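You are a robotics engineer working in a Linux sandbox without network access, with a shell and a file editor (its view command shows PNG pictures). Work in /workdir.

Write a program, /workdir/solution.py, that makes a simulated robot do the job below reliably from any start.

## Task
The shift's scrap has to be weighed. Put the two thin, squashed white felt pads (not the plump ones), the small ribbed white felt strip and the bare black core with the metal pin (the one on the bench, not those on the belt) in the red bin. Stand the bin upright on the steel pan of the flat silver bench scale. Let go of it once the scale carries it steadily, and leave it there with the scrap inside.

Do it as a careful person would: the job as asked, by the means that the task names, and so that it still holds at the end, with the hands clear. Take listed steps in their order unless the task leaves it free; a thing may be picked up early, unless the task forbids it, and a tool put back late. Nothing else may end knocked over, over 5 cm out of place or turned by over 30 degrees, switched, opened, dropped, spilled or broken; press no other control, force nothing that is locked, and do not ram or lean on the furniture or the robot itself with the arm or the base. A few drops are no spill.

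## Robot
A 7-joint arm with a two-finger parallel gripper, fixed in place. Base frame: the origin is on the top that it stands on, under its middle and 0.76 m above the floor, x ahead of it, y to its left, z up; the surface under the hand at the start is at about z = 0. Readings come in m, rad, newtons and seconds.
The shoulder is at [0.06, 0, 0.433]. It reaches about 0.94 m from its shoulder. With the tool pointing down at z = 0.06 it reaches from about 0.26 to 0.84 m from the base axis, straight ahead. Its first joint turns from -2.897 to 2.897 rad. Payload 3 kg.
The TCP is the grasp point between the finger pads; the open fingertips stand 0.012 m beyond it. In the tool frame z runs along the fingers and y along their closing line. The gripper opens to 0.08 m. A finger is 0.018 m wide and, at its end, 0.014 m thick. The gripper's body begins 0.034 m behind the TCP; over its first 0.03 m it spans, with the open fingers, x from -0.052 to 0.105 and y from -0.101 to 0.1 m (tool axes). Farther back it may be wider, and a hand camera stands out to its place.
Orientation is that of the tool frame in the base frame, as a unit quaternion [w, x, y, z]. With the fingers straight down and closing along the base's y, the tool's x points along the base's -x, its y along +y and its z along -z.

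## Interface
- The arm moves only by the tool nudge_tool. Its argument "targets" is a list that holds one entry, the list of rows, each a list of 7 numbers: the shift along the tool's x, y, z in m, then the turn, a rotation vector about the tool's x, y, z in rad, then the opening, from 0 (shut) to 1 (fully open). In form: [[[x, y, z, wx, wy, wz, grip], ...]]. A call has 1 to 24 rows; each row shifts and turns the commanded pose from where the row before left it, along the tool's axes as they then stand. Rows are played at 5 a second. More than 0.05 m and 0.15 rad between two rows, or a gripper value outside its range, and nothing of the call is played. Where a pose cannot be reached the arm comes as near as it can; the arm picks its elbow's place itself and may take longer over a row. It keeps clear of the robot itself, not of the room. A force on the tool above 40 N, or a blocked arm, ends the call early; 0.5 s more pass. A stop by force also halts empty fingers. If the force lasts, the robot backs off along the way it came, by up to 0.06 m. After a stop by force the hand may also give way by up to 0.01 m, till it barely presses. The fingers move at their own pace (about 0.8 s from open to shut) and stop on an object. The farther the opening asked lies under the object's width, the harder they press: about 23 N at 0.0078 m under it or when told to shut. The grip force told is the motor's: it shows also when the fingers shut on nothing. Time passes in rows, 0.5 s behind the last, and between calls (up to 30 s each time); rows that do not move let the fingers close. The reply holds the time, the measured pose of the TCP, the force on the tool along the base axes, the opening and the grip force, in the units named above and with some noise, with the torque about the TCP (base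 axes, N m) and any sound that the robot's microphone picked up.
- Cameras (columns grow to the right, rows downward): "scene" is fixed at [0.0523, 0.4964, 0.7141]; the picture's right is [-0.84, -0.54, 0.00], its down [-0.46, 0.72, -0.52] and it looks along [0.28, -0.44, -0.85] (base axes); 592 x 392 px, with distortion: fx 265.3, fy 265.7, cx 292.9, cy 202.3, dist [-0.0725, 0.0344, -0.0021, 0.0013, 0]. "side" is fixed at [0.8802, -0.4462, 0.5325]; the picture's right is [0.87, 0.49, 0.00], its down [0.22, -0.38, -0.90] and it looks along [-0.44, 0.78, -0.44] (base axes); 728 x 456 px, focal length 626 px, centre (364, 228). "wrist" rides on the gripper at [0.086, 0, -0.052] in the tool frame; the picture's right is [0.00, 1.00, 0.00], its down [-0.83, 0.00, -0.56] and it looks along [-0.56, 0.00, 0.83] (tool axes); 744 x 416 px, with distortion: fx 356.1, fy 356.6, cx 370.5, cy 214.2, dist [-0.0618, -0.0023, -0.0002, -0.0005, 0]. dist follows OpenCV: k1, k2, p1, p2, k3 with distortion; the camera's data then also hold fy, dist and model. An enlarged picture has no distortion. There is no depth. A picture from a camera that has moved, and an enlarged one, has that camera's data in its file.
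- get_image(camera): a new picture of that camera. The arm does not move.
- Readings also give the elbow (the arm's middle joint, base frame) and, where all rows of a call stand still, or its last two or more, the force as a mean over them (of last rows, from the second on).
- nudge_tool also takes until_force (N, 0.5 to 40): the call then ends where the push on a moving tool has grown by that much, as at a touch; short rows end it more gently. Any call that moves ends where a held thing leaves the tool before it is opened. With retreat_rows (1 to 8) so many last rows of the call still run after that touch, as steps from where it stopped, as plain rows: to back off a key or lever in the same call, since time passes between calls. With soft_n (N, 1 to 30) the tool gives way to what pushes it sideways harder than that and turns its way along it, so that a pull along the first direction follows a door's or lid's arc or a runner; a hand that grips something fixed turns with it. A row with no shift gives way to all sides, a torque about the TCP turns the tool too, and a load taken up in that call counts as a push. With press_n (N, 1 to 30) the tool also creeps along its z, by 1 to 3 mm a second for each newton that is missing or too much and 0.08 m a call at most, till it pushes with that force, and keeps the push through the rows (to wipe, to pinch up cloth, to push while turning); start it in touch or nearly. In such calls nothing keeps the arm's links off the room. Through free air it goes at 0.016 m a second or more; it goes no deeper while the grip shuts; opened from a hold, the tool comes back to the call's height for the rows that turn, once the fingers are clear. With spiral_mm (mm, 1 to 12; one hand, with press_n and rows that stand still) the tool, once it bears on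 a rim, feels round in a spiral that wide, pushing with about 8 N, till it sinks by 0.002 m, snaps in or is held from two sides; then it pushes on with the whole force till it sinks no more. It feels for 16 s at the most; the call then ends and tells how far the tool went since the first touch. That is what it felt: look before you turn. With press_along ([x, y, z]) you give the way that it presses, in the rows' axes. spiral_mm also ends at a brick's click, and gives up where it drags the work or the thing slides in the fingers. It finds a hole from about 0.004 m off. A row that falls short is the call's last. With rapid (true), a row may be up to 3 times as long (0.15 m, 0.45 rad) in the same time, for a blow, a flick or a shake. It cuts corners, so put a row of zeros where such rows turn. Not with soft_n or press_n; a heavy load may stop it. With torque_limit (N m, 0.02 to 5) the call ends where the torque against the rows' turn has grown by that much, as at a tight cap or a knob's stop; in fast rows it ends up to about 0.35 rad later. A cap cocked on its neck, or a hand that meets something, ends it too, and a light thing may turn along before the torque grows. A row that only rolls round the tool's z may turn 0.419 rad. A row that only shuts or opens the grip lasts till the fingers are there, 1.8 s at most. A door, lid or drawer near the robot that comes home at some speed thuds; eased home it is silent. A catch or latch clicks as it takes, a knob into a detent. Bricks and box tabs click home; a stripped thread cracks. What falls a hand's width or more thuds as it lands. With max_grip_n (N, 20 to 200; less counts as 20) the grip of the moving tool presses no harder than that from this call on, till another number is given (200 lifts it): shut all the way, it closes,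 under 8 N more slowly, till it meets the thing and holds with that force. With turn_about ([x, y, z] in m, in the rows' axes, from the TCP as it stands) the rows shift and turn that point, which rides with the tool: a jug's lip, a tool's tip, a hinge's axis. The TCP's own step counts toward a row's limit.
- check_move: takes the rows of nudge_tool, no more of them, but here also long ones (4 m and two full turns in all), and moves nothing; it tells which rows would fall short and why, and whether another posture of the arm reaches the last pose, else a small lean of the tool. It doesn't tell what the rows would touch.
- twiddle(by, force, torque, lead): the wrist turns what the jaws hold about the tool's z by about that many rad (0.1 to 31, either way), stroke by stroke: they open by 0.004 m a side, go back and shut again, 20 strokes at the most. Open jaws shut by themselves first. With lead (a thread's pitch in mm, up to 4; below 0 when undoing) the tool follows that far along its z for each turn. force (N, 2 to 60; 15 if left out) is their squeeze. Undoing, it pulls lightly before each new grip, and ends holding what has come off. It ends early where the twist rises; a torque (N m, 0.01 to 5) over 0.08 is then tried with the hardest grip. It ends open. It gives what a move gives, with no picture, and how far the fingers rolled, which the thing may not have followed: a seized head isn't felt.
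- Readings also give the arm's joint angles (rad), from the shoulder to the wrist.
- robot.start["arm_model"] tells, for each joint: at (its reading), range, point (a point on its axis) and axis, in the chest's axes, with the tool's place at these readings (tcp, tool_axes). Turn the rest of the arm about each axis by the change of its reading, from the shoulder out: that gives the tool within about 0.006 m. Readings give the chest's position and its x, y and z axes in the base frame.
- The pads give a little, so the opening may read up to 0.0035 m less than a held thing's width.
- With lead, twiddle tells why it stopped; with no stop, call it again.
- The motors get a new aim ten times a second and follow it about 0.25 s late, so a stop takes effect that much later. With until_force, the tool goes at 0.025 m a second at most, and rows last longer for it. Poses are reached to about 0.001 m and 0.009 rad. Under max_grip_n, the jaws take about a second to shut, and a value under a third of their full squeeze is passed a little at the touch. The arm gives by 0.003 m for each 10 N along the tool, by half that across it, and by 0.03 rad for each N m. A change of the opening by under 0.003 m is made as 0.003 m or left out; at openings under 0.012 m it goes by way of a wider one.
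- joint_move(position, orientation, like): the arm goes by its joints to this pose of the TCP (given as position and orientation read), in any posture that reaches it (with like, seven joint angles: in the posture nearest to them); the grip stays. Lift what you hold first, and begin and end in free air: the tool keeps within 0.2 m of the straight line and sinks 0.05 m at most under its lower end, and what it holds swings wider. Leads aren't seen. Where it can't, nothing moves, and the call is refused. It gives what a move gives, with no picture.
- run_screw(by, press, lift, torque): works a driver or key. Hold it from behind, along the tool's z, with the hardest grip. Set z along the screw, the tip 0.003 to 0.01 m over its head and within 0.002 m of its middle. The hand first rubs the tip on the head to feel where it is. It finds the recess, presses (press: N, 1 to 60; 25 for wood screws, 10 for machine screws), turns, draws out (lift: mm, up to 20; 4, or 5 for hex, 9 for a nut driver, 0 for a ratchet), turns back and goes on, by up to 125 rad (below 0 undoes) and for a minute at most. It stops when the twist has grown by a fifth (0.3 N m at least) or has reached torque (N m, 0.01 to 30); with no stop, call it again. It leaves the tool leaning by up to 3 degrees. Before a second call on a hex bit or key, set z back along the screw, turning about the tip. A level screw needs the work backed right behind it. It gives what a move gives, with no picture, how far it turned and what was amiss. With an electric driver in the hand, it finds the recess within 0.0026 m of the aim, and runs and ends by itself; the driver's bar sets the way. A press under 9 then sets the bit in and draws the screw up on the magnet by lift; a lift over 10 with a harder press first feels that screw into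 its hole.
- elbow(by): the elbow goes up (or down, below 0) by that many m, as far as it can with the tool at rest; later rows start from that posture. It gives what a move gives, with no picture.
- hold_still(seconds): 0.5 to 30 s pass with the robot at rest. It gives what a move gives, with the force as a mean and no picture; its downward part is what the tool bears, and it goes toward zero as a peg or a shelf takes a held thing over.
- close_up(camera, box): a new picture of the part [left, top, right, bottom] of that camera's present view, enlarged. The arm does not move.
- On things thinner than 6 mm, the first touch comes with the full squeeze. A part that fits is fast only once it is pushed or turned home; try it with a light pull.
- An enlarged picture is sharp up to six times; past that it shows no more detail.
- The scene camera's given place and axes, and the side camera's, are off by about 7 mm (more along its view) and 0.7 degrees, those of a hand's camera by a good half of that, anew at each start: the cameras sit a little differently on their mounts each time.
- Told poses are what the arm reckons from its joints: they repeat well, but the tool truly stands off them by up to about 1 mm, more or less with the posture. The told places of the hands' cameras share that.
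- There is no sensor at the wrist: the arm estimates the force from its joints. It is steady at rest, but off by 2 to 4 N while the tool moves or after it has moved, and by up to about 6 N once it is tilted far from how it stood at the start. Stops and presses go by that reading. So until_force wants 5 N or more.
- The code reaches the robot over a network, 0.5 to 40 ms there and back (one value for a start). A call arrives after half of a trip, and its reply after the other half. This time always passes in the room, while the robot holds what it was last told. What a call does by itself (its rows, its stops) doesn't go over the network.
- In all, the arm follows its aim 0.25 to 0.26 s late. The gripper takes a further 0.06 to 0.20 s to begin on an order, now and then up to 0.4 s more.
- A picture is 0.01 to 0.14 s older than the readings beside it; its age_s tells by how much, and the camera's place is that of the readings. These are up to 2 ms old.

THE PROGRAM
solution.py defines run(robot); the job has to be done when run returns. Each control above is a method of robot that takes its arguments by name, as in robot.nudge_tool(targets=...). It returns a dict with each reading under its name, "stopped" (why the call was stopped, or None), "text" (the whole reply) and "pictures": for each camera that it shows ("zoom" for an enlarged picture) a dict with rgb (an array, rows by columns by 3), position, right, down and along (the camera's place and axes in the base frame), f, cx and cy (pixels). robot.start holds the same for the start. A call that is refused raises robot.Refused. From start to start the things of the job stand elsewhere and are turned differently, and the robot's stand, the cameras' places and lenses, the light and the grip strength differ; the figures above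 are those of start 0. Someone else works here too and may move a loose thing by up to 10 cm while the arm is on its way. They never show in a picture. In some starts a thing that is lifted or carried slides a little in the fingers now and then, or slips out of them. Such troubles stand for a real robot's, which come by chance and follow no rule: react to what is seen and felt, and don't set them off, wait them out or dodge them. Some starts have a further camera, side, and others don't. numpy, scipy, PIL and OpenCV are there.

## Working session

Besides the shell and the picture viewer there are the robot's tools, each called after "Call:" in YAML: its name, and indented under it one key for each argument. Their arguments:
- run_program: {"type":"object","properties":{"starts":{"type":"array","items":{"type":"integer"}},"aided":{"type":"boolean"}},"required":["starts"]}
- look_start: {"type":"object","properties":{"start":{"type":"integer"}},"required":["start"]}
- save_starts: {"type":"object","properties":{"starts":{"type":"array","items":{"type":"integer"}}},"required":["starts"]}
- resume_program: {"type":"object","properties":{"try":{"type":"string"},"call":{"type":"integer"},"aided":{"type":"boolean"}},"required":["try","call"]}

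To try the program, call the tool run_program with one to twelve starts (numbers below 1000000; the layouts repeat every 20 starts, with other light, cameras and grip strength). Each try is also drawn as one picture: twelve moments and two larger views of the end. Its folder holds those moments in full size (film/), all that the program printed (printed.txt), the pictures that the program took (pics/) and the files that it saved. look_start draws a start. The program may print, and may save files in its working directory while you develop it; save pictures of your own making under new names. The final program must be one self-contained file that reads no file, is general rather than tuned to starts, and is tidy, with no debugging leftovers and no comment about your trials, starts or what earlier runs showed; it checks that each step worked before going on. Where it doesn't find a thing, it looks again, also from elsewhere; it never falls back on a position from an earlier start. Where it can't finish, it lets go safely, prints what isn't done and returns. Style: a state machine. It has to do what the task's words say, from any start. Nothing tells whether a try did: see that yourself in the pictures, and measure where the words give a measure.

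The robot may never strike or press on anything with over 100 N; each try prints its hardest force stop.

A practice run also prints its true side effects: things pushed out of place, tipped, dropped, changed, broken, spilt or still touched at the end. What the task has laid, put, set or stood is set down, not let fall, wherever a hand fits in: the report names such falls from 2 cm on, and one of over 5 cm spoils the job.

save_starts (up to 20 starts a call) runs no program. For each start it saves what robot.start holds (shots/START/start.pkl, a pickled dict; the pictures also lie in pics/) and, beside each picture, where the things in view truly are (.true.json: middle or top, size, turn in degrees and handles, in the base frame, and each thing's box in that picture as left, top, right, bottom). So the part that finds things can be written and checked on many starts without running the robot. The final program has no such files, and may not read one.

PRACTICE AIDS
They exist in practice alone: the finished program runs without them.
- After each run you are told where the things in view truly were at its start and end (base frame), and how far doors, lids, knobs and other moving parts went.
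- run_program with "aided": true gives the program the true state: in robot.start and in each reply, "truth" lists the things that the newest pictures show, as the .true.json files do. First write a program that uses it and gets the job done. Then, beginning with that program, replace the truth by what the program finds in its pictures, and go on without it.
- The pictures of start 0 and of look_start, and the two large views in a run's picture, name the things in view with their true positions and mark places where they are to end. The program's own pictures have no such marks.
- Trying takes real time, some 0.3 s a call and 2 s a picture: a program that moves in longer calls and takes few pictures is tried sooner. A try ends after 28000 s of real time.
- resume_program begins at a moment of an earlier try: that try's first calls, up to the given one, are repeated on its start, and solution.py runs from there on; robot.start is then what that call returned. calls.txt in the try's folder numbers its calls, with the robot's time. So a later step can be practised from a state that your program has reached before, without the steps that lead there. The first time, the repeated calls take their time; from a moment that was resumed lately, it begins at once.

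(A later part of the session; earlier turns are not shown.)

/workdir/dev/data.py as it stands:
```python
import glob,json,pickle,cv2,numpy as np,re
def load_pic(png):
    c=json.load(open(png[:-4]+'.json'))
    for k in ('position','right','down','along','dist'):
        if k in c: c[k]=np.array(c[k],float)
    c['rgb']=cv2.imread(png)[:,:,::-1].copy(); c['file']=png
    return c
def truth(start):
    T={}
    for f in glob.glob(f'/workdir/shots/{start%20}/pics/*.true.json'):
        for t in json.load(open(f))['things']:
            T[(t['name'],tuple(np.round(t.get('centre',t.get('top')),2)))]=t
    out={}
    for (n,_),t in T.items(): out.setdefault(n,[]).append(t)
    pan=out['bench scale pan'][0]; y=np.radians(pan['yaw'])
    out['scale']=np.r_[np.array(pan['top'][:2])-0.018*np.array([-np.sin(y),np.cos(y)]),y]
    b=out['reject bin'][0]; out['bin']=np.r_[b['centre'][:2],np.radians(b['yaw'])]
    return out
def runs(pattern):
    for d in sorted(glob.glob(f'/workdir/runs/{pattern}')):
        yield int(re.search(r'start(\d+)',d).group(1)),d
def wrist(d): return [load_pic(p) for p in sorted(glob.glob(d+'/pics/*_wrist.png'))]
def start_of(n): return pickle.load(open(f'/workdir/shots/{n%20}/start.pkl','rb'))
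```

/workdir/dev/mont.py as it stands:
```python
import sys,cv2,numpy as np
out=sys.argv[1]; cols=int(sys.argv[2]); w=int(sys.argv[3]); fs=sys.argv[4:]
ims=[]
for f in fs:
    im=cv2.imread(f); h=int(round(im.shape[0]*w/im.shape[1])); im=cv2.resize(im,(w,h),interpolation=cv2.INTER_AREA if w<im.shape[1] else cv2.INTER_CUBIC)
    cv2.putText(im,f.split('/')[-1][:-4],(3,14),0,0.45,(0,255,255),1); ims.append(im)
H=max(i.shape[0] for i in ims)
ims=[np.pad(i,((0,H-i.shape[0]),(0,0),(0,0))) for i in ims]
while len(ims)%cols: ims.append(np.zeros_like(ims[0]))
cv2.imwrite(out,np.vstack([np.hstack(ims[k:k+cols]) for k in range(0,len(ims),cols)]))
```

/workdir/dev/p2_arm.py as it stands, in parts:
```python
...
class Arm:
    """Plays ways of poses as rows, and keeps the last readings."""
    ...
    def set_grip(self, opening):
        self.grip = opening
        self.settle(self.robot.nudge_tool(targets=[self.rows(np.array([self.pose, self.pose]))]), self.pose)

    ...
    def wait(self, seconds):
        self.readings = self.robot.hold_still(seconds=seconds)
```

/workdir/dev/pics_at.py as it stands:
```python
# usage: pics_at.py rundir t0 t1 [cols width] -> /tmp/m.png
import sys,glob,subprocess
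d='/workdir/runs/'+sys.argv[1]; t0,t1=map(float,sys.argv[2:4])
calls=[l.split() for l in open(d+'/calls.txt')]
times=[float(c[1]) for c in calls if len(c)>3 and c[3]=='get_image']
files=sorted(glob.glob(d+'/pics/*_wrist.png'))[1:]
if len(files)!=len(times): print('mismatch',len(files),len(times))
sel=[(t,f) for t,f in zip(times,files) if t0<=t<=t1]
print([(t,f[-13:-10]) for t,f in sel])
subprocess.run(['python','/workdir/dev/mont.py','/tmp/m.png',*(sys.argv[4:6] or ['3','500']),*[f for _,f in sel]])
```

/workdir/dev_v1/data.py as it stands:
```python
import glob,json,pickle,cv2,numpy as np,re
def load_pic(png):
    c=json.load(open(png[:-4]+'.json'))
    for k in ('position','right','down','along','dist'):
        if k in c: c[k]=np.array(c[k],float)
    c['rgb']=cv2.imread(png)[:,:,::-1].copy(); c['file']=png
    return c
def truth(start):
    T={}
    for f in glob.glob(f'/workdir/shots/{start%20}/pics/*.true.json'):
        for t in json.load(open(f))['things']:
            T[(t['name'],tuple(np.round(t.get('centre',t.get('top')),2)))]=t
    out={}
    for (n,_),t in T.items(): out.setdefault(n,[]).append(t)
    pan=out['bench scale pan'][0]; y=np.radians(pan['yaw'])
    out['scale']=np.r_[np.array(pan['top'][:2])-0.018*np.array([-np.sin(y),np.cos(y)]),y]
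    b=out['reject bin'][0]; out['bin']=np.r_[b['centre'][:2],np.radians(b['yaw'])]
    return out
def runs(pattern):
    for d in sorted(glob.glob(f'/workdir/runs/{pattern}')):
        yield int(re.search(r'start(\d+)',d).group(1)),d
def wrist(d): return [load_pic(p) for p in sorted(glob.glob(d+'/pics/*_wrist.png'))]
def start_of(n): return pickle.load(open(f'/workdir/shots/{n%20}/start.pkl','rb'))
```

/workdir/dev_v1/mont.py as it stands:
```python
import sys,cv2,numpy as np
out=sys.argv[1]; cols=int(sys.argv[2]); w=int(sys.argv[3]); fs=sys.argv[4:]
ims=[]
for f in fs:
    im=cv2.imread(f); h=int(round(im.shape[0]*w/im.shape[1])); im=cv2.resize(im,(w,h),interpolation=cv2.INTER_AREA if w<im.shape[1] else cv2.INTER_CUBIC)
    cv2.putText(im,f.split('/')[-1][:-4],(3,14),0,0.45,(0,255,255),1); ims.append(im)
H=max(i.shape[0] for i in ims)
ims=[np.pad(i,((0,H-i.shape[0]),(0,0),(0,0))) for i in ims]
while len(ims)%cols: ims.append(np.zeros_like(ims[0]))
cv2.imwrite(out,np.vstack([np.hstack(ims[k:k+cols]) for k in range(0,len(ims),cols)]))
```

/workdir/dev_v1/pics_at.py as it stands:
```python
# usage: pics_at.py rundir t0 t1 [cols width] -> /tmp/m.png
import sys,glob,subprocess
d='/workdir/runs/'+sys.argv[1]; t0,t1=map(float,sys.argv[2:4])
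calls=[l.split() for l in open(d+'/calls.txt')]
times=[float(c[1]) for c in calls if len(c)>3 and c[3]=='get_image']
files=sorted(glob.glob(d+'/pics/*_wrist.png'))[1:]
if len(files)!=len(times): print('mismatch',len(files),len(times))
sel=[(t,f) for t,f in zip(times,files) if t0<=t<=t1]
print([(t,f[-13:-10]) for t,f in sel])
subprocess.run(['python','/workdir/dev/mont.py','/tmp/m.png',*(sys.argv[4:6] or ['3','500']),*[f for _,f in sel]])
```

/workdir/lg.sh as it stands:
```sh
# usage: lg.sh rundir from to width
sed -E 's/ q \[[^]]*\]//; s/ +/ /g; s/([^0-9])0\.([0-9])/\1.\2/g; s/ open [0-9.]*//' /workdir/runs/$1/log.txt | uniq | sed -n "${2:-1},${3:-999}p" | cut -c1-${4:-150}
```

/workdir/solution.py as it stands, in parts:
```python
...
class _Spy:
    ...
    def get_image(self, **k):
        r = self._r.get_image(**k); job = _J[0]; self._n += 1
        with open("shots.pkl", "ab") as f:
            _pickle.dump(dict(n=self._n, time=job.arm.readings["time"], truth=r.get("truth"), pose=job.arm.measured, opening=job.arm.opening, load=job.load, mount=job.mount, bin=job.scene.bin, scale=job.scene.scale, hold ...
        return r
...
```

View /tmp/m.png

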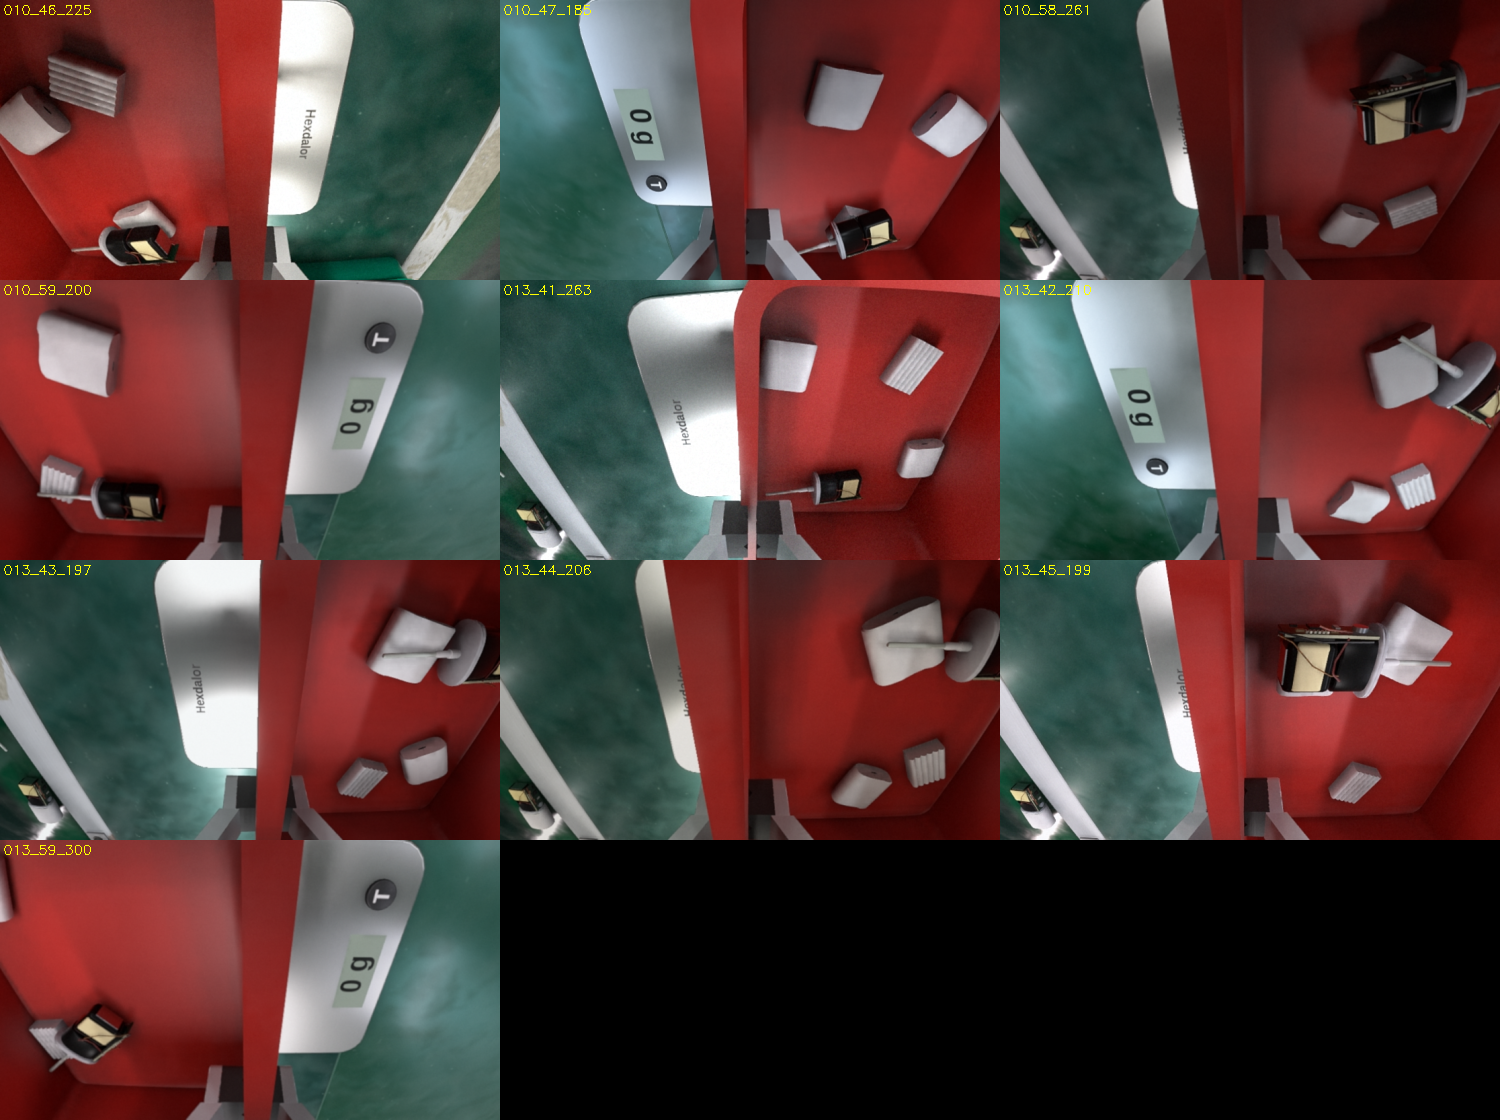

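```bash
cd /workdir && sh lg.sh 013_start45 1 999 140 | sed -n '30,62p'; python dev/pics_at.py 013_start45 100 130 3 500;  sh lg.sh 013_start43 1 999 140 | sed -n '3,24p'; sh lg.sh 013_start44 1 999 140 | sed -n '7,24p'; sh lg.sh 013_start42 1 999 140 | sed -n '6,22p'
```

```text
 88.7 CHOOSE at [ .271 .219 .155 3.324 .175 -.349]
 88.7 cand (f[.75 .34] c[.48 .48]) {'felt': 1, 'core': 1}
 88.7 INSPECT at [ .271 .219 .155 3.324 .175 -.349]
 93.8 sight felt [ .745 .338 -.166] size [28.2 29.5 11.9] mis .08 n3
 93.8 PICK at [ .758 .268 .122 1.745 -.262 0. ]
 97.5 sight felt [ .745 .337 -.161] size [28.6 30. 11.6] mis .11 n3
 98.8 line_up (.0251 [[.745 .337 .015 2.981 0. 0. ]]) 8
 104.6 closed True .0292 3.0000
 104.6 STOW at [.745 .337 .015 2.981 0. 0. ]
 109.1 confirm bin [ 0. 0. -.004]
 110.3 stop stopped in row 1: the held thing left the tool; the commanded pose is [-0. 0. -.001]
 110.3 line_up None 8
 110.3 STOW at [ .301 .247 .154 -2.609 .171 -.349]
 113.8 SEARCH at [ .302 .247 .155 -2.614 .175 -.349]
 117.6 cand (c[.48 .48]) {'felt': 1, 'core': 1}
 122.5 cand (c[.48 .48]) {'felt': 1, 'core': 1}
 125.2 cand (c[.48 .48]) {'felt': 1, 'core': 1}
 125.2 COUNT at [ .477 .247 .213 -3.142 -.262 0. ]
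 128.8 find_bin [.249 .258 .531 0. ]
 128.8 contents {'felt': 3, 'core': 0}
 133.9 find_bin [.25 .259 .533 0. ]
 133.9 contents {'felt': 3, 'core': 0}
 137.5 find_bin [.251 .257 .531 0. ]
 137.5 contents {'felt': 3, 'core': 0}
 137.5 CHOOSE at [ .381 .211 .329 -3.491 0. 0. ]
 137.5 cand (c[.48 .48]) {'felt': 0, 'core': 1}
 137.5 INSPECT at [ .381 .211 .329 -3.491 0. 0. ]
 142.3 sight core [.491 .464 .692] size [28. 42. 19.] mis .55 n3
 142.3 PICK at [ .549 .503 .122 -2.793 -.262 0. ]
 146.2 sight core [.49 .468 .748] size [28. 42. 19.] mis .44 n3
 147.6 line_up (.1521 [[.49 .468 .015 2.319 0. 0. ]]) 8
 154.6 closed True .0252 17.5000
 154.6 STOW at [ .49 .468 .015 -3.964 0. 0. ]
[(109.1, '094'), (117.6, '104'), (122.5, '107'), (125.2, '111'), (128.8, '114')]
 17.1 find_bin [.306 .361 1.565 0. ]
 17.1 find_scale [.522 .183 3.944 0. ]
 17.1 CHOOSE at [.399 .026 .44 .077 .384 0. ]
 17.1 cand (f[.49 .6 ] f[.62 .36] c[.49 .47] f[.75 .34]) {'felt': 3, 'core': 1}
 17.1 INSPECT at [.399 .026 .44 .077 .384 0. ]
 27.1 sight felt [.488 .601 .773] size [22. 28.4 9.7] mis .27 n3
 27.1 PICK at [ .523 .539 .122 2.094 -.262 0. ]
 31.1 sight felt [.488 .6 .771] size [22.7 29.4 9.4] mis .27 n3
 32.4 line_up (.0001 [[.488 .6 .015 .771 0. 0. ]]) 8
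 38.4 stop stopped in row 1: the held thing left the tool; the commanded pose is [0. 0. .001]
 39.4 closed True .0242 3.2000
 39.4 STOW at [.488 .6 .016 .775 .003 .001]
 43.0 confirm bin None
 43.0 FIND_BIN at [ .269 .36 .155 1.2 .175 -.349]
 45.9 find_bin [.292 .415 1.548 0. ]
 45.9 STOW at [.323 .374 .361 1.047 .524 0. ]
 49.3 confirm bin [ .001 0. -.003]
 50.7 line_up (.4962 [[ .248 .418 .035 7.48 .175 -.349]]) 8
 60.0 CHOOSE at [ .248 .418 .155 1.197 .175 -.349]
 60.0 cand (f[.62 .36] f[.75 .34] c[.49 .47]) {'felt': 2, 'core': 1}
 60.0 INSPECT at [ .248 .418 .155 1.197 .175 -.349]
 64.5 sight felt [ .619 .358 -.038] size [31. 27.8 11.6] mis .16 n3
 15.9 INSPECT at [ .399 -.023 .44 -.067 .384 0. ]
 26.3 sight felt [.524 .566 .8 ] size [22.7 28.6 10.2] mis .31 n3
 26.3 PICK at [ .459 .59 .122 -.349 -.262 0. ]
 29.8 sight felt [.524 .567 .794] size [23.4 29.9 9.4] mis .35 n3
 31.1 line_up (.0004 [[.524 .567 .015 .794 0. 0. ]]) 8
 38.3 closed True .0273 8.5000
 38.3 STOW at [.524 .567 .015 .794 0. 0. ]
 39.4 stop stopped in row 1: the held thing left the tool; the commanded pose is [ .225 .265 -.136]
 39.4 travel failed 8 ((.5115 [[ .299 .302 .155 7.405 .175 -.349] [ .299 .302 .035 7.405 .175 -.349]]))
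 42.5 SEARCH at [ .524 .567 .15 .799 -.002 .001]
 45.7 cand (c[.53 .43] f[.78 .3 ] f[.66 .33] f[.52 .57]) {'felt': 3, 'core': 1}
 45.7 CHOOSE at [ .544 .56 .277 -.349 .524 0. ]
 45.7 cand (c[.53 .43] f[.78 .3 ] f[.66 .33] f[.52 .57]) {'felt': 3, 'core': 1}
 45.7 INSPECT at [ .544 .56 .277 -.349 .524 0. ]
 50.9 sight felt [ .782 .303 -.177] size [27.6 27.4 13.6] mis .41 n3
 50.9 PICK at [ .75 .242 .122 1.047 -.262 0. ]
 54.8 sight felt [.783 .302 2.95 ] size [28.7 30.2 11.7] mis .12 n3
 56.1 line_up (.2255 [[ .783 .302 .016 6.091 -.175 0. ]]) 8
 14.4 cand (f[.42 .6 ] f[.55 .36] f[.68 .34] c[.42 .47]) {'felt': 3, 'core': 1}
 14.4 INSPECT at [.362 .156 .44 .478 .384 0. ]
 22.5 sight felt [.417 .602 .777] size [21.5 28.1 9.5] mis .29 n3
 22.5 PICK at [ .451 .542 .122 2.094 -.262 0. ]
 26.5 sight felt [.418 .602 .778] size [22.4 29.4 9.2] mis .25 n3
 27.9 line_up (.0001 [[.418 .602 .015 .778 0. 0. ]]) 8
 42.2 closed False .0058 .0000
 45.8 SEARCH at [.418 .602 .095 .778 0. 0. ]
 49.5 cand (c[.42 .47] f[.55 .36] f[.68 .34] f[.36 .68]) {'felt': 3, 'core': 1}
 49.5 CHOOSE at [.407 .622 .277 2.094 .524 0. ]
 49.5 cand (c[.42 .47] f[.55 .36] f[.68 .34] f[.36 .68]) {'felt': 3, 'core': 1}
 49.5 INSPECT at [.407 .622 .277 2.094 .524 0. ]
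 54.2 sight felt [.547 .358 1.529] size [30.6 24.3 12.1] mis .53 n3
 54.2 PICK at [ .614 .338 .122 2.793 -.262 0. ]
 57.9 sight felt [ .548 .36 -.024] size [31. 28.3 11.4] mis .17 n3
 59.2 line_up (.1508 [[.548 .36 .015 1.547 0. 0. ]]) 8
 66.4 stop stopped in row 1: the held thing left the tool; the commanded pose is [-0. -0. -0.]
```

View /tmp/m.png

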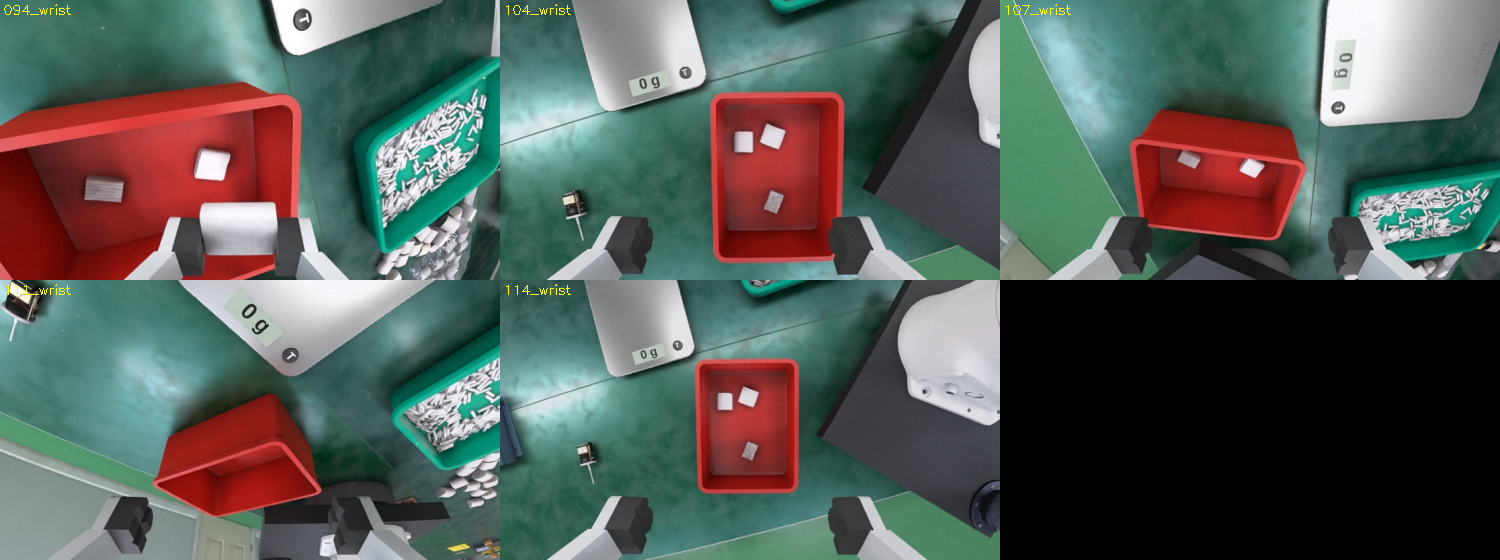

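```bash
cd /workdir && cp solution.py /tmp/solution_keep.py && cat > dev/exp.sh <<'E'
# usage: exp.sh file : solution.py = library parts + experiment
cd /workdir; cat dev/p0_head.py dev/p1_kin.py dev/p2_arm.py dev/p2b_hand.py dev/p3_view.py dev/p4_things.py dev/p5_terrain.py dev/p6_plan.py dev/p7_job.py $1 > solution.py
E
cat > /tmp/e1.py <<'E'

def run(robot):
    arm = Arm(robot)
    print(arm.pose.round(3), arm.opening)
    for o in np.arange(0.0332, 0.008, -0.0031):
        t=arm.readings['time']
        arm.set_grip(o)
        a=(round(o*1000,1), round(arm.opening*1000,1), arm.squeeze, round(arm.readings['time']-t,1), str(arm.readings['stopped'])[:50])
        b=[]
        for _ in range(2):
            arm.wait(0.5); b.append((round(arm.opening*1000,1), arm.squeeze))
        print(a,b)
        robot.get_image(camera='wrist')
E
sh dev/exp.sh /tmp/e1.py; sed -n 45,50p runs/013_start41/calls.txt
```

```text
45 63.6 s check_move
46 64.3 s nudge_tool
47 65.5 s nudge_tool
48 69.2 s nudge_tool
49 70.2 s nudge_tool
50 71.3 s nudge_tool
```

Call:
resume_program:
  try: "013_start41"
  call: 48

```text
start 41: the program ran to its end; ended at 98 s after 36 calls; force stops 0; side effects: crushed pad is still touched; picture: runs/014_start41/film.png
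truly, at the start (base frame, m): crushed pad middle [0.766, -0.289, 0.006], turned -55.0 degrees; reject bin middle [0.368, 0.101, 0.043], turned 151.0 degrees; crushed pad middle [0.691, -0.184, 0.006], turned -47.0 degrees; ribbed felt strip middle [0.77, 0.08, 0.005], turned 180.0 degrees; core with a torn wire middle [0.68, -0.001, 0.009], turned 180.0 degrees; bench scale pan top [0.5, -0.268, 0.018], turned 180.0 degrees; wick sleeve middle [0.303, -0.421, 0.005], turned -176.0 degrees; wick sleeve middle [0.302, -0.376, 0.005], turned -178.0 degrees; wick sleeve middle [0.293, -0.386, 0.005], turned -32.0 degrees; wick sleeve middle [0.29, -0.398, 0.005], turned -105.0 degrees; wick sleeve middle [0.298, -0.444, 0.005], turned -121.0 degrees; wick sleeve middle [0.288, -0.383, 0.005], turned -29.0 degrees; wick sleeve middle [0.3, -0.348, 0.005], turned -176.0 degrees; wick sleeve middle [0.293, -0.347, 0.005], turned -176.0 degrees; wick sleeve middle [0.265, -0.338, 0.014], turned -110.0 degrees; wick sleeve middle [0.298, -0.327, 0.005], turned -177.0 degrees
truly, at the end (base frame, m): crushed pad middle [0.766, -0.289, 0.006], turned -55.0 degrees; reject bin middle [0.368, 0.101, 0.043], turned 151.0 degrees; crushed pad middle [0.693, -0.183, 0.006], turned -47.0 degrees; ribbed felt strip middle [0.343, 0.058, 0.008], turned -50.0 degrees; core with a torn wire middle [0.68, -0.001, 0.009], turned 180.0 degrees; bench scale pan top [0.5, -0.268, 0.018], turned 180.0 degrees; bench scale middle [0.5, -0.25, 0.009], turned 180.0 degrees; bench scale tare button middle [0.445, -0.164, 0.019], slid to -0.0 (shut 0.0, open 0.002); tester power switch middle [0.953, -0.123, 0.05], turned to 90.0 degrees (shut 0.0, open 90.0); test key middle [0.953, -0.069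, 0.05], slid to -0.0 (shut 0.0, open 0.005); fitted pad middle [0.688, -0.563, 0.007], turned 87.0 degrees; finished core middle [0.672, -0.562, 0.006], turned 87.0 degrees; call lamp switch middle [1.1, -0.198, 0.065], turned to 0.0 degrees (shut 0.0, open 90.0); vaporiser core middle [0.541, -0.565, 0.006], turned -69.0 degrees; wick sleeve middle [0.262, -0.286, 0.014], turned -119.0 degrees; plastic stool middle [0.8, -0.1, -0.532], turned -172.0 degrees
truly, parts that move: bench scale tare button slides from 0 (shut) to 2 (open) mm: -0 at the start, -0 to -0 on the way, -0 at the end; test key slides from 0 (shut) to 5 (open) mm: -0 at the start, -0 to -0 on the way, -0 at the end; tester power switch turns from 0 (shut) to 90 (open) degrees: 90 at the start, 90 to 90 on the way, 90 at the end; emergency stop slides from 0 (shut) to 9 (open) mm: -0 at the start, -0 to -0 on the way, -0 at the end; call lamp switch turns from 0 (shut) to 90 (open) degrees: 0 at the start, 0 to 0 on the way, 0 at the end
[ 0.692 -0.184  0.014  0.752 -0.003 -0.003] 0.0507
(np.float64(33.2), 32.8, 0.0, 1.0, 'None') [(32.8, 0.0), (32.8, 0.0)]
(np.float64(30.1), 30.0, 0.1, 1.4, 'None') [(30.0, 0.4), (30.0, 0.3)]
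(np.float64(27.0), 21.7, 9.6, 1.0, 'stopped in row 1: the held thing left the tool; th') [(24.4, 13.8), (27.7, 1.3)]
(np.float64(23.9), 19.7, 12.5, 1.0, 'stopped in row 1: the held thing left the tool; th') [(20.4, 13.3), (25.1, 2.8)]
(np.float64(20.8), 18.6, 15.8, 1.4, 'stopped in row 1: the held thing left the tool; th') [(18.3, 16.0), (18.3, 16.6)]
(np.float64(17.7), 20.0, 10.4, 1.4, 'None') [(20.2, 10.0), (20.2, 10.4)]
(np.float64(14.6), 18.9, 14.3, 1.5, 'None') [(18.9, 14.4), (18.9, 14.1)]
(np.float64(11.5), 17.5, 21.1, 1.3, 'None') [(17.5, 21.9), (17.5, 21.0)]
(np.float64(8.4), 17.5, 21.1, 0.8, 'None') [(17.5, 21.1), (17.5, 21.0)]
```

```bash
cd /workdir && cat > /tmp/e1.py <<'E'

def run(robot):
    arm = Arm(robot)
    def show(tag,t):
        a=(tag, round(arm.opening*1000,1), arm.squeeze, round(arm.readings['time']-t,1), str(arm.readings['stopped'])[18:40])
        b=[]
        for _ in range(3):
            arm.wait(0.5); b.append((round(arm.opening*1000,1), arm.squeeze))
        print(a,b)
    for pre,o in [(45,27),(45,25),(45,23),(35,25),(35,23),(35,21),(45,21),(45,19)]:
        arm.set_grip(pre/1000); arm.wait(0.5)
        t=arm.readings['time']
        arm.set_grip(o/1000)
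        show((pre,o),t)
    for pre,o in [(40,25),(40,22)]:
        arm.set_grip(pre/1000); arm.wait(0.5)
        t=arm.readings['time']
        arm.readings=robot.nudge_tool(targets=[[[0,0,0,0,0,0,g/80] for g in np.linspace(pre,o,6)[1:]]])
        arm.grip=o/1000
        show(('ramp',pre,o),t)
    robot.get_image(camera='wrist')
E
sh dev/exp.sh /tmp/e1.py
```

```text
(no output)
```

Call:
resume_program:
  try: "013_start41"
  call: 48

```text
start 41: the program ran to its end; ended at 134 s after 61 calls; force stops 0; side effects: crushed pad is still touched; picture: runs/015_start41/film.png
truly, at the start (base frame, m): crushed pad middle [0.766, -0.289, 0.006], turned -55.0 degrees; reject bin middle [0.368, 0.101, 0.043], turned 151.0 degrees; crushed pad middle [0.691, -0.184, 0.006], turned -47.0 degrees; ribbed felt strip middle [0.77, 0.08, 0.005], turned 180.0 degrees; core with a torn wire middle [0.68, -0.001, 0.009], turned 180.0 degrees; bench scale pan top [0.5, -0.268, 0.018], turned 180.0 degrees; wick sleeve middle [0.303, -0.421, 0.005], turned -176.0 degrees; wick sleeve middle [0.302, -0.376, 0.005], turned -178.0 degrees; wick sleeve middle [0.293, -0.386, 0.005], turned -32.0 degrees; wick sleeve middle [0.29, -0.398, 0.005], turned -105.0 degrees; wick sleeve middle [0.298, -0.444, 0.005], turned -121.0 degrees; wick sleeve middle [0.288, -0.383, 0.005], turned -29.0 degrees; wick sleeve middle [0.3, -0.348, 0.005], turned -176.0 degrees; wick sleeve middle [0.293, -0.347, 0.005], turned -176.0 degrees; wick sleeve middle [0.265, -0.338, 0.014], turned -110.0 degrees; wick sleeve middle [0.298, -0.327, 0.005], turned -177.0 degrees
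truly, at the end (base frame, m): crushed pad middle [0.766, -0.289, 0.006], turned -55.0 degrees; reject bin middle [0.368, 0.101, 0.043], turned 151.0 degrees; crushed pad middle [0.691, -0.185, 0.007], turned -47.0 degrees; ribbed felt strip middle [0.343, 0.058, 0.008], turned -50.0 degrees; core with a torn wire middle [0.68, -0.001, 0.009], turned 180.0 degrees; bench scale pan top [0.5, -0.268, 0.018], turned 180.0 degrees; bench scale middle [0.5, -0.25, 0.009], turned 180.0 degrees; bench scale tare button middle [0.445, -0.164, 0.019], slid to -0.0 (shut 0.0, open 0.002); tester power switch middle [0.953, -0.123, 0.05], turned to 90.0 degrees (shut 0.0, open 90.0); test key middle [0.953, -0.069, 0.05], slid to -0.0 (shut 0.0, open 0.005); fitted pad middle [0.688, -0.563, 0.007], turned 87.0 degrees; finished core middle [0.672, -0.562, 0.006], turned 87.0 degrees; call lamp switch middle [1.1, -0.198, 0.065], turned to 0.0 degrees (shut 0.0, open 90.0); vaporiser core middle [0.541, -0.565, 0.006], turned -69.0 degrees; wick sleeve middle [0.262, -0.286, 0.014], turned -119.0 degrees; plastic stool middle [0.8, -0.1, -0.532], turned -172.0 degrees
truly, parts that move: bench scale tare button slides from 0 (shut) to 2 (open) mm: -0 at the start, -0 to -0 on the way, -0 at the end; tester power switch turns from 0 (shut) to 90 (open) degrees: 90 at the start, 90 to 90 on the way, 90 at the end; test key slides from 0 (shut) to 5 (open) mm: -0 at the start, -0 to -0 on the way, -0 at the end; call lamp switch turns from 0 (shut) to 90 (open) degrees: 0 at the start, 0 to 0 on the way, 0 at the end
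((45, 27), 26.5, 3.1, 1.0, '') [(26.0, 2.4), (26.0, 2.2), (26.0, 2.2)]
((45, 25), 23.7, 4.7, 1.2, 'the held thing left th') [(23.7, 4.7), (23.7, 4.7), (23.7, 4.4)]
((45, 23), 23.2, 7.1, 1.0, '') [(24.4, 8.6), (24.5, 4.4), (24.4, 3.9)]
((35, 25), 25.1, 0.1, 1.5, 'the held thing left th') [(25.3, 2.5), (26.0, 7.4), (25.3, 0.1)]
((35, 23), 19.2, 13.4, 1.4, 'the held thing left th') [(23.2, 2.7), (24.5, 4.3), (24.4, 3.7)]
((35, 21), 18.6, 15.6, 1.5, 'the held thing left th') [(18.6, 15.3), (18.6, 15.4), (18.6, 15.0)]
((45, 21), 22.8, 5.3, 1.9, '') [(22.5, 5.9), (22.5, 5.8), (22.5, 6.1)]
((45, 19), 20.7, 11.6, 0.9, '') [(21.1, 9.1), (20.9, 8.5), (20.9, 8.1)]
(('ramp', 40, 25), 20.2, 10.8, 2.0, 'the held thing left th') [(22.0, 13.0), (25.1, 2.3), (25.2, 0.4)]
(('ramp', 40, 22), 19.0, 14.2, 2.1, 'the held thing left th') [(23.1, 4.4), (23.4, 5.0), (23.4, 4.6)]
```

```bash
cd /workdir && awk '$2>60 && $2<73' runs/013_start59/calls.txt | cut -c1-80; python - <<'E'
import sys; sys.path.insert(0,'dev')
from data import *
for n in range(20):
    T=truth(n); s=start_of(n)
    out=[]
    for k in ('crushed pad','ribbed felt strip','core with a torn wire'):
        for t in T.get(k,[]):
            c=t['centre']; out.append(f"{k[:3]} {np.hypot(c[0]-0.06,c[1]):.3f}/{(t['yaw']-np.degrees(np.arctan2(c[1],c[0]-0.06))+45)%90-45:.0f}")
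    print(n,out)
E
cat dev/plan_test.py; cat dev/p4_things.py | sed -n 1,344p
```

```text
40 61.7 s nudge_tool
41 61.7 s get_image
42 63.4 s check_move
43 68.1 s nudge_tool
44 68.1 s get_image
45 69.7 s check_move
46 70.4 s nudge_tool
47 71.2 s nudge_tool
0 ['cru 0.828/-34', 'cru 0.724/-32', 'rib 0.781/-5', 'cor 0.688/1']
1 ['cru 0.763/-33', 'cru 0.657/-31', 'rib 0.714/-6', 'cor 0.620/0']
2 ['cru 0.702/-39', 'cru 0.605/-38', 'rib 0.699/-14', 'cor 0.595/-9']
3 ['cru 0.765/-36', 'cru 0.664/-35', 'rib 0.738/-10', 'cor 0.639/-4']
4 ['cru 0.782/-33', 'cru 0.676/-31', 'rib 0.731/-6', 'cor 0.637/1']
5 ['cru 0.764/-36', 'cru 0.664/-35', 'rib 0.738/-10', 'cor 0.639/-4']
6 ['cru 0.469/-10', 'cru 0.466/14', 'rib 0.332/7', 'cor 0.422/-5']
7 ['cru 0.404/-20', 'cru 0.381/7', 'rib 0.233/10', 'cor 0.322/-7']
8 ['cru 0.828/-34', 'cru 0.724/-32', 'rib 0.781/-5', 'cor 0.688/1']
9 ['cru 0.782/-33', 'cru 0.677/-31', 'rib 0.731/-6', 'cor 0.637/1']
10 ['cru 0.765/-36', 'cru 0.664/-35', 'rib 0.738/-10', 'cor 0.639/-4']
11 ['cru 0.765/-36', 'cru 0.664/-35', 'rib 0.738/-10', 'cor 0.639/-4']
12 ['cru 0.829/-31', 'cru 0.720/-28', 'rib 0.761/-2', 'cor 0.672/4']
13 ['cru 0.765/-36', 'cru 0.664/-35', 'rib 0.738/-10', 'cor 0.639/-4']
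14 ['cru 0.717/-35', 'cru 0.615/-34', 'rib 0.688/-10', 'cor 0.589/-4']
15 ['cru 0.828/-34', 'cru 0.724/-32', 'rib 0.781/-5', 'cor 0.688/1']
16 ['cru 0.828/-34', 'cru 0.724/-32', 'rib 0.781/-5', 'cor 0.688/1']
17 ['cru 0.782/-33', 'cru 0.676/-31', 'rib 0.731/-6', 'cor 0.637/1']
18 ['cru 0.862/-29', 'cru 0.751/-25', 'rib 0.778/1', 'cor 0.694/8']
19 ['cru 0.862/-29', 'cru 0.751/-25', 'rib 0.778/1', 'cor 0.694/8']
import sys; sys.path.insert(0,'dev')
from scrap_test import *
exec(open('dev/p6_plan.py').read())
np.set_printoptions(suppress=True,linewidth=200)
def true_scene(n):
    T=truth(n); sc=Scene(); sc.terrain.carved[:]=0; sc.terrain.seen[:]=True
    sc.put_bin(np.r_[T['bin'],0]); sc.put_scale(np.r_[T['scale'],0])
    for k in ('crushed pad','ribbed felt strip','core with a torn wire'):
        for t in T[k]:
            y=np.radians(t['yaw']); xy=np.array(t['centre'][:2])
            if k[:3]=='cor': p=Scrap('core',np.r_[xy+0.0185*heading(y+np.pi/2),y+np.pi,0],CORE_SIZE,0)
            else: p=Scrap('felt',np.r_[xy,y,0],PAD_SIZE if k[:3]=='cru' else STRIP_SIZE,0)
            sc.pieces.append(p); sc.terrain.clear(p.place,p.size,0.02)
    return sc
def show(kin,p): return f"r{kin.polar(p)[1]:.2f} z{p[2]:.3f} tw{np.degrees(kin.twist(p)):.0f} p{np.degrees(p[4]):.0f} r{np.degrees(p[5]):.0f}"
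if __name__=='__main__':
  for n in eval(sys.argv[1]):
    st=start_of(n); kin=Kinematics(st); sc=true_scene(n); now=np.r_[kin.at(0.,0.4),0.4,0,0,0]
    out=[]; t=time.time()
    for p in sc.pieces:
        g=Planner(kin,sc,now,but=p.place).grasps(p)
        if not g: out.append(p.kind+' NONE')
        elif g[0][0]>0.7: out.append(f"{p.kind} {g[0][0]:.1f} "+show(kin,g[0][1][1])+f" off{np.linalg.norm(g[0][1][1][:2]-p.place[:2])*1000:.0f}")
    load=in_tool(lying_block(PAD_SIZE*[1,0.6,1]),np.array([0,0,0.0145,0,0,0]))
    r=Planner(kin,sc,now).releases(load); out.append('| rel '+(f"{r[0][0]:.2f} "+show(kin,r[0][1][1]) if r else 'NONE'))
    pan=placed(PAN_MIDDLE,sc.scale)
    goals=[np.r_[pan[:2],sc.scale[2]+np.pi/2,pan[2],0],np.r_[pan[:2],sc.scale[2]-np.pi/2,pan[2],0]]
    b=Planner(kin,sc,now,but=sc.bin).bin_moves(goals); out.append('| bin '+(f"{b[0][0]:.2f} "+show(kin,b[0][1][1])+' > '+show(kin,b[0][1][2]) if b else 'NONE'))
    print(n,' '.join(out),'spots',len(Planner(kin,sc,now,but=sc.bin).free_spots()),round(time.time()-t,1))

# ---------------------------------------------------------------- the things

BIN_HEIGHT, BIN_FLOOR = 0.085, 0.003
BIN_SIZE, BIN_INSIDE = np.array([0.158, 0.208, BIN_HEIGHT]), np.array([0.139, 0.189])
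BIN = [np.vstack([ring(*BIN_SIZE[:2], 0.015, z) for z in (BIN_HEIGHT, BIN_HEIGHT - 0.006)]),
       np.vstack([ring(0.147, 0.197, 0.01, z) for z in (0.08, 0.0)])]

SCALE_HEIGHT = 0.018
SCALE_SIZE = np.array([0.17, 0.22, SCALE_HEIGHT])
SCALE = [np.vstack([ring(*SCALE_SIZE[:2], 0.02, z) for z in (SCALE_HEIGHT, SCALE_HEIGHT - 0.004)])]
PAN_MIDDLE = np.array([0.0, 0.018, SCALE_HEIGHT])
TARE_BUTTON = np.array([0.055, -0.086, SCALE_HEIGHT + 0.002])


def block(low, high):
    return np.array(list(itertools.product(*zip(low, high))), float)


# The core's origin is the middle of its body, and its pin points along y.
CORE_SIZE = np.array([0.028, 0.042, 0.019])
CORE = [block([-0.0135, -0.02, 0.001], [0.0135, 0.019, 0.016]),
        block([-0.016, 0.018, 0.003], [0.016, 0.022, 0.016]),
        block([-0.001, 0.02, 0.011], [0.001, 0.061, 0.013])]
PAD_SIZE, STRIP_SIZE = np.array([0.028, 0.03, 0.012]), np.array([0.021, 0.03, 0.01])
THICKEST_SCRAP, SAME_PIECE = 0.0155, 0.025


@dataclass
class Fit:
    """A thing's place, with the share of the outline points that agree with it."""
    place: np.ndarray
    support: float
    cost: float


def silhouette_gaps(solids, place, outlines):
    solids = [placed(solid, place) for solid in solids]
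    return np.concatenate([outline.gaps(solids) for outline in outlines])


def fit_solids(solids, outlines, guesses):
    """The place on its level at which a rigid thing best fills the outlines."""
    fits = []
    for guess in guesses:
        def misfit(change):
            gaps = silhouette_gaps(solids, guess + np.r_[change, 0], outlines)
            return np.r_[gaps, change * [0.05, 0.05, 0.005]]

        change = np.zeros(3)
        for loss, tolerance in (("soft_l1", 0.005), ("cauchy", 0.002)):
            result = least_squares(misfit, change, loss=loss, f_scale=tolerance, x_scale=[0.01, 0.01, 0.1], max_nfev=20)
            change = result.x
        fits.append(Fit(guess + np.r_[change, 0], np.mean(np.abs(result.fun[:-3]) < 0.006), result.cost))
    return min(fits, key=lambda fit: fit.cost)


def turned_guesses(xy, count, period):
    return [np.r_[xy, period * k / count, 0] for k in range(count)]


def share_in_view(view, solids, place):
    return view.sample(view.shown, placed(np.vstack(solids), place)).mean()


def ground_area(view, contour, height):
    return cv2.contourArea(view.ground(contour, height).astype(np.float32))


def red_patch(view):
    """The contour of the largest red patch that is big enough to be the bin, or None."""
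    for contour in contours_of(opened(view.red, 1), 300)[:3]:
        near = np.linalg.norm(view.ground(contour, 0.05).mean(axis=0)) < 1.3
        if near and ground_area(view, contour, 0.05) > 0.008:
            return contour
    return None


def bin_outlines(views):
    """The bin's edge in each picture that shows it, without the notches that things before it make."""
    outlines = []
    for view in views:
        contour = red_patch(view)
        if contour is not None:
            rays = view.rays_of(contour)
            outlines.append(view.outline(contour[beyond_hull(rays, rays) > -0.012]))
    return [outline for outline in outlines if outline]


def find_bin(views, scale=None):
    """The bin's place from pictures that show most of it, on the bench or on the scale; or None."""
    patches = [(view, red_patch(view)) for view in views]
    patches = [(view, contour) for view, contour in patches if contour is not None and view.outline(contour)]
    if not patches:
        return None
    view, contour = max(patches, key=lambda patch: len(patch[0].outline(patch[1]).rays) * ground_area(*patch, 0.05))
    fit = fit_solids(BIN, bin_outlines(views), turned_guesses(view.ground(contour, 0.05).mean(axis=0), 4, np.pi))
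    if scale is not None and (np.abs(local(fit.place, scale)) < SCALE_SIZE[:2] / 2).all():
        fit = fit_solids(BIN, bin_outlines(views), [np.r_[fit.place[:3], SCALE_HEIGHT]])
    seen = max(share_in_view(view, BIN, fit.place) for view in views)
    return fit.place if fit.support > 0.6 and seen > 0.6 else None


def confirm(solids, outlines, place, slack):
    """The place corrected by a near look, or None where the thing is no longer there."""
    if not outlines:
        return None
    fit = fit_solids(solids, outlines, [place])
    change = fit.place - place
    return fit.place if fit.support > 0.7 and np.linalg.norm(change[:2]) < slack and abs(change[2]) < 0.15 else None


def steel_mask(view):
    return opened(view.pale & ~grown(view.red, 2), 2)


def scale_outlines(views, place):
    outlines = []
    for view in views:
        if share_in_view(view, SCALE, place) > 0.1:
            mask = steel_mask(view) & view.cover(placed(SCALE[0] * [1.3, 1.25, 1], place))
            bench = view.green & view.cover(placed(SCALE[0] * [1.25, 1.2, 1], place)) & ~grown(mask | view.red, 2)
            outlines += [view.outline(contour, bench) for contour in contours_of(mask, 400)[:4]]
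    return [outline for outline in outlines if outline]


def button_contrast(view, place):
    """How much darker than the steel round it the tare button's spot is."""
    circle = np.column_stack([heading(np.linspace(0, 2 * np.pi, 24)), np.zeros(24)])
    spot, steel = (view.sample(view.bright * view.shown, placed(TARE_BUTTON + radius * circle, place))
                   for radius in (0.0065, 0.016))
    return 1 - np.median(spot) / np.median(steel) if min(spot.min(), steel.min()) > 0 else 0.0


def find_scale(views):
    """The place of the scale: a plain steel rectangle with a dark button at one corner; or None."""
    found = []
    for view in views:
        mask = steel_mask(view)
        for contour in contours_of(mask, 1000):
            outline = view.outline(contour, view.green)
            if not outline or not 0.6 < ground_area(view, contour, SCALE_HEIGHT) / SCALE_SIZE[:2].prod() < 1.6:
                continue
            middle = view.ground(contour, SCALE_HEIGHT).mean(axis=0)
            fit = fit_solids(SCALE, [outline], turned_guesses(middle, 3, np.pi))
            top = view.cover(placed(SCALE[0], fit.place)) & view.shown
            if fit.support < 0.55 or share_in_view(view, SCALE, fit.place) < 0.7 or mask[top].mean() < 0.8:
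                continue
            for place in (fit.place, fit.place + [0, 0, np.pi, 0]):
                found.append((fit.support * button_contrast(view, place), place))
    score, place = max(found, key=lambda entry: entry[0], default=(0, None))
    return fit_solids(SCALE, scale_outlines(views, place), [place]).place if score > 0.1 else None


# Points that the wrist camera sees on the two open fingertips, in its own axes.
FINGERTIPS = np.array([[-0.0505, 0.0318, 0.1006], [0.0507, 0.0318, 0.1006]])
MOUNT_SPREAD = np.array([0.003, 0.003, 0.004, 0.005, 0.006, 0.007])


def fingertip_pixels(views):
    """Where the fingertips show: the patches at the pictures' foot that are green in none of them."""
    fixed = opened(np.all([(view.redness > 0.8) | (view.blueness > 1.14) for view in views], axis=0), 3)
    tips = []
    for expected in views[0].pixels(views[0].position + FINGERTIPS @ views[0].axes).astype(int):
        left, top = expected[0] - 110, expected[1] - 50
        window = fixed[top:, left:left + 220]
        first = np.argmax(window.sum(axis=1) > 25)
        columns = np.nonzero(window[first + 4:first + 40])[1]
        if not 15 < first < 85 or not 1500 < len(columns) < 4000:
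            return None
        tips.append([left + columns.mean(), top + first])
    return np.array(tips)


def fit_mount(views, things):
    """How the wrist camera sits on its mount, from the fingertips and from things seen from several sides.

    `things` lists (solids, place, outlines); the views are corrected as well.
    """
    told = [(view.position, view.axes) for view in views]
    tips, tip_points = fingertip_pixels(views), views[0].position + FINGERTIPS @ views[0].axes

    def misfit(values):
        for view, (position, axes) in zip(views, told):
            view.position, view.axes = position + values[:3] @ axes, Rotation.from_rotvec(values[3:6]).as_matrix() @ axes
        parts = [values[:6] / MOUNT_SPREAD]
        if tips is not None:
            parts.append((views[0].pixels(tip_points) - tips).ravel() / 2.5)
        for (solids, place, outlines), change in zip(things, values[6:].reshape(-1, 4)):
            gaps = silhouette_gaps(solids, place + np.r_[change[:3], 0], outlines) - change[3]
            parts.append(np.tanh(gaps / 0.004) * np.sqrt(600 / len(gaps)))
        return np.concatenate(parts)

    values = least_squares(misfit, np.zeros(6 + 4 * len(things)), x_scale=0.003, max_nfev=20).x
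    misfit(values)
    return values[:6]


@dataclass(eq=False)
class Sighting:
    """A small white ("felt") or black ("core") thing in one picture; `whole` if nothing hides or touches it."""
    kind: str
    xy: np.ndarray
    outline: Outline
    whole: bool

    @property
    def distance(self):
        return np.linalg.norm(self.outline.view.position - np.r_[self.xy, 0])


def patch_kind(bright, pale):
    """What a patch is, by the brightness of its pixels and by which of them are pale; None if it is no scrap."""
    brightest = np.percentile(bright, 92)
    if np.mean(bright < 0.28 * brightest) > 0.07:
        return "core"
    return "felt" if np.mean(pale) > 0.7 and brightest > 110 else None


def sighting_of(view, contour, hidden):
    """The sighting that a patch makes if it is small, sharp-edged and alone on a green ground; else None."""
    xy, area = view.ground(contour, 0.008).mean(axis=0), ground_area(view, contour, 0.008)
    grazing = np.linalg.norm(xy - view.position[:2]) > 2.3 * view.position[2]
    if grazing or not 2.5e-4 < area < 3.5e-3:
        return None
    corner = np.maximum(contour.min(axis=0) - 8, 0)
    crop = np.s_[corner[1]:contour[:, 1].max() + 9, corner[0]:contour[:, 0].max() + 9]
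    patch = filled(hidden[crop].shape, contour - corner)
    border = grown(patch, 5) & ~grown(patch, 2)
    ground, inside = border & ~hidden[crop], shrunk(patch, 1)
    if ground.sum() < 0.5 * border.sum() or not inside.any():
        return None
    if np.mean(view.blueness[crop][ground] > 1.14) > 0.2 or view.teal[crop][ground].mean() > 0.1:
        return None
    sharp = view.edges[contour[:, 1], contour[:, 0]]
    kind = patch_kind(view.bright[crop][inside], view.pale[crop][inside])
    outline = view.outline(contour[sharp], ~grown(hidden, 6))
    if sharp.mean() < 0.85 or not kind or not outline:
        return None
    framed = contour.min() > 2 and (contour.max(axis=0) + 3 < view.shape[::-1]).all()
    return Sighting(kind, xy, outline, framed and ground.sum() > 0.85 * border.sum())


def sightings(view, covered=()):
    """The small things that a picture shows on the bench; the higher thresholds part them from glare."""
    hidden = grown(opened(view.red, 2), 3) | ~view.shown
    for solid in covered:
        hidden |= grown(view.cover(solid), 2)
    found, taken = [], np.zeros(view.shape, bool)
    for threshold in (0.82, 0.88, 0.93, 0.97):
        for contour in contours_of((view.redness > threshold) & ~hidden & ~taken, 30):
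            sighting = sighting_of(view, contour, hidden)
            if sighting:
                found.append(sighting)
                taken |= filled(view.shape, contour)
    return found


def contents(view, place):
    """How many pieces of each kind a picture shows in the bin; one that lies under another is missed."""
    inside = view.cover(placed(ring(*BIN_INSIDE, 0.01, BIN_HEIGHT), place)) & view.shown
    black = (view.redness < 2.2) & (view.bright < 35)
    count = {"felt": 0, "core": 0}
    for contour in contours_of(opened(((view.redness < 1.5) | black) & inside, 1)):
        area, bright = ground_area(view, contour, place[3] + 0.012), view.bright[shrunk(filled(view.shape, contour), 1)]
        if area > 3e-4 and len(bright):
            if np.mean(bright < 0.33 * np.percentile(bright, 92)) > 0.1:
                count["core"] = 1
            else:
                count["felt"] += max(1, round(area / 9e-4))
    return count


@dataclass(frozen=True)
class Scrap:
    """A piece as it lies, with its size along its own axes; `held` are its points in the tool's axes once it is taken."""
    kind: str
    place: np.ndarray
    size: np.ndarray
    misfit: float
    seen: tuple = ()
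    held: np.ndarray = None

    @property
    def plump(self):
        return self.kind == "felt" and self.size.min() > THICKEST_SCRAP

    @property
    def corners(self):
        """Its corner points in the base frame; the first eight are those of its body."""
        solids = CORE if self.kind == "core" else [block(self.size * [-0.5, -0.5, 0], self.size * [0.5, 0.5, 1])]
        return placed(np.vstack(solids), self.place)

    def opening_at(self, poses):
        """How wide the fingers open to go round it at these poses."""
        across = in_tool(self.corners[:8], poses)[..., 1]
        return np.minimum(2 * np.abs(across).max(axis=-1) + 0.02, FULL_OPENING)

    def taken_at(self, pose):
        """The piece in the fingers, once they have closed on it at this pose."""
        points = in_tool(self.corners, pose)
        return replace(self, held=points - [0, points[:8, 1].mean(), 0])


def pillow(size):
    """A lying felt pad: flat at its two ends, rounded along its sides."""
    rim = heading(np.arange(12) * np.pi / 6)
    x, z = (np.sign(rim) * np.abs(rim) ** 0.57).T
    return np.vstack([np.column_stack([x, np.full(12, end), z + 1]) for end in (-1, 1)]) * size / 2


def measure_core(seen):
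    fit = fit_solids(CORE, [seen[0].outline], turned_guesses(seen[0].xy, 8, 2 * np.pi))
    gaps = silhouette_gaps(CORE, fit.place, [seen[0].outline])
    return Scrap("core", fit.place, CORE_SIZE, np.abs(gaps).mean() / 0.003, seen)


def measure_felt(seen):
    """Fits a pillow to the outlines; the first one tells its place."""
    pixel_sizes = [s.distance / s.outline.view.focal[0] for s in seen]

    def misfit(values):
        shifts = np.r_[0, 0, values[6:]].reshape(-1, 2)
        usual = min((PAD_SIZE, STRIP_SIZE), key=lambda size: abs(size[0] - values[3]))
        parts = [(values[3:6] - usual) / [0.003, 0.003, 0.004], values[6:] / 0.002]
        for sighting, pixel, shift in zip(seen, pixel_sizes, shifts):
            place = np.r_[values[:2] + shift, values[2], 0]
            gaps = silhouette_gaps([pillow(values[3:6])], place, [sighting.outline]) - 0.5 * pixel
            parts.append(gaps / (pixel + 0.0003) * np.sqrt(30 / len(gaps)))
        return np.concatenate(parts)

    guesses = [np.r_[seen[0].xy, yaw, PAD_SIZE, np.zeros(2 * len(seen) - 2)] for yaw in np.arange(4) * np.pi / 4]
    scales = np.r_[0.002, 0.002, 0.1, np.full(2 * len(seen) + 1, 0.002)]
    best = min((least_squares(misfit, guess, loss="soft_l1", x_scale=scales, max_nfev=20) for guess in guesses),
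               key=lambda result: result.cost)
    size = np.abs(best.x[3:6])
    off_size = min(np.linalg.norm(np.sort(size) - np.sort(wanted)) for wanted in (PAD_SIZE, STRIP_SIZE))
    return Scrap("felt", np.r_[best.x[:3], 0], size, off_size / 0.007, seen)


@functools.cache
def measure(*seen):
    """The piece that these sightings show, the nearest one first."""
    return measure_core(seen) if seen[0].kind == "core" else measure_felt(seen)
```

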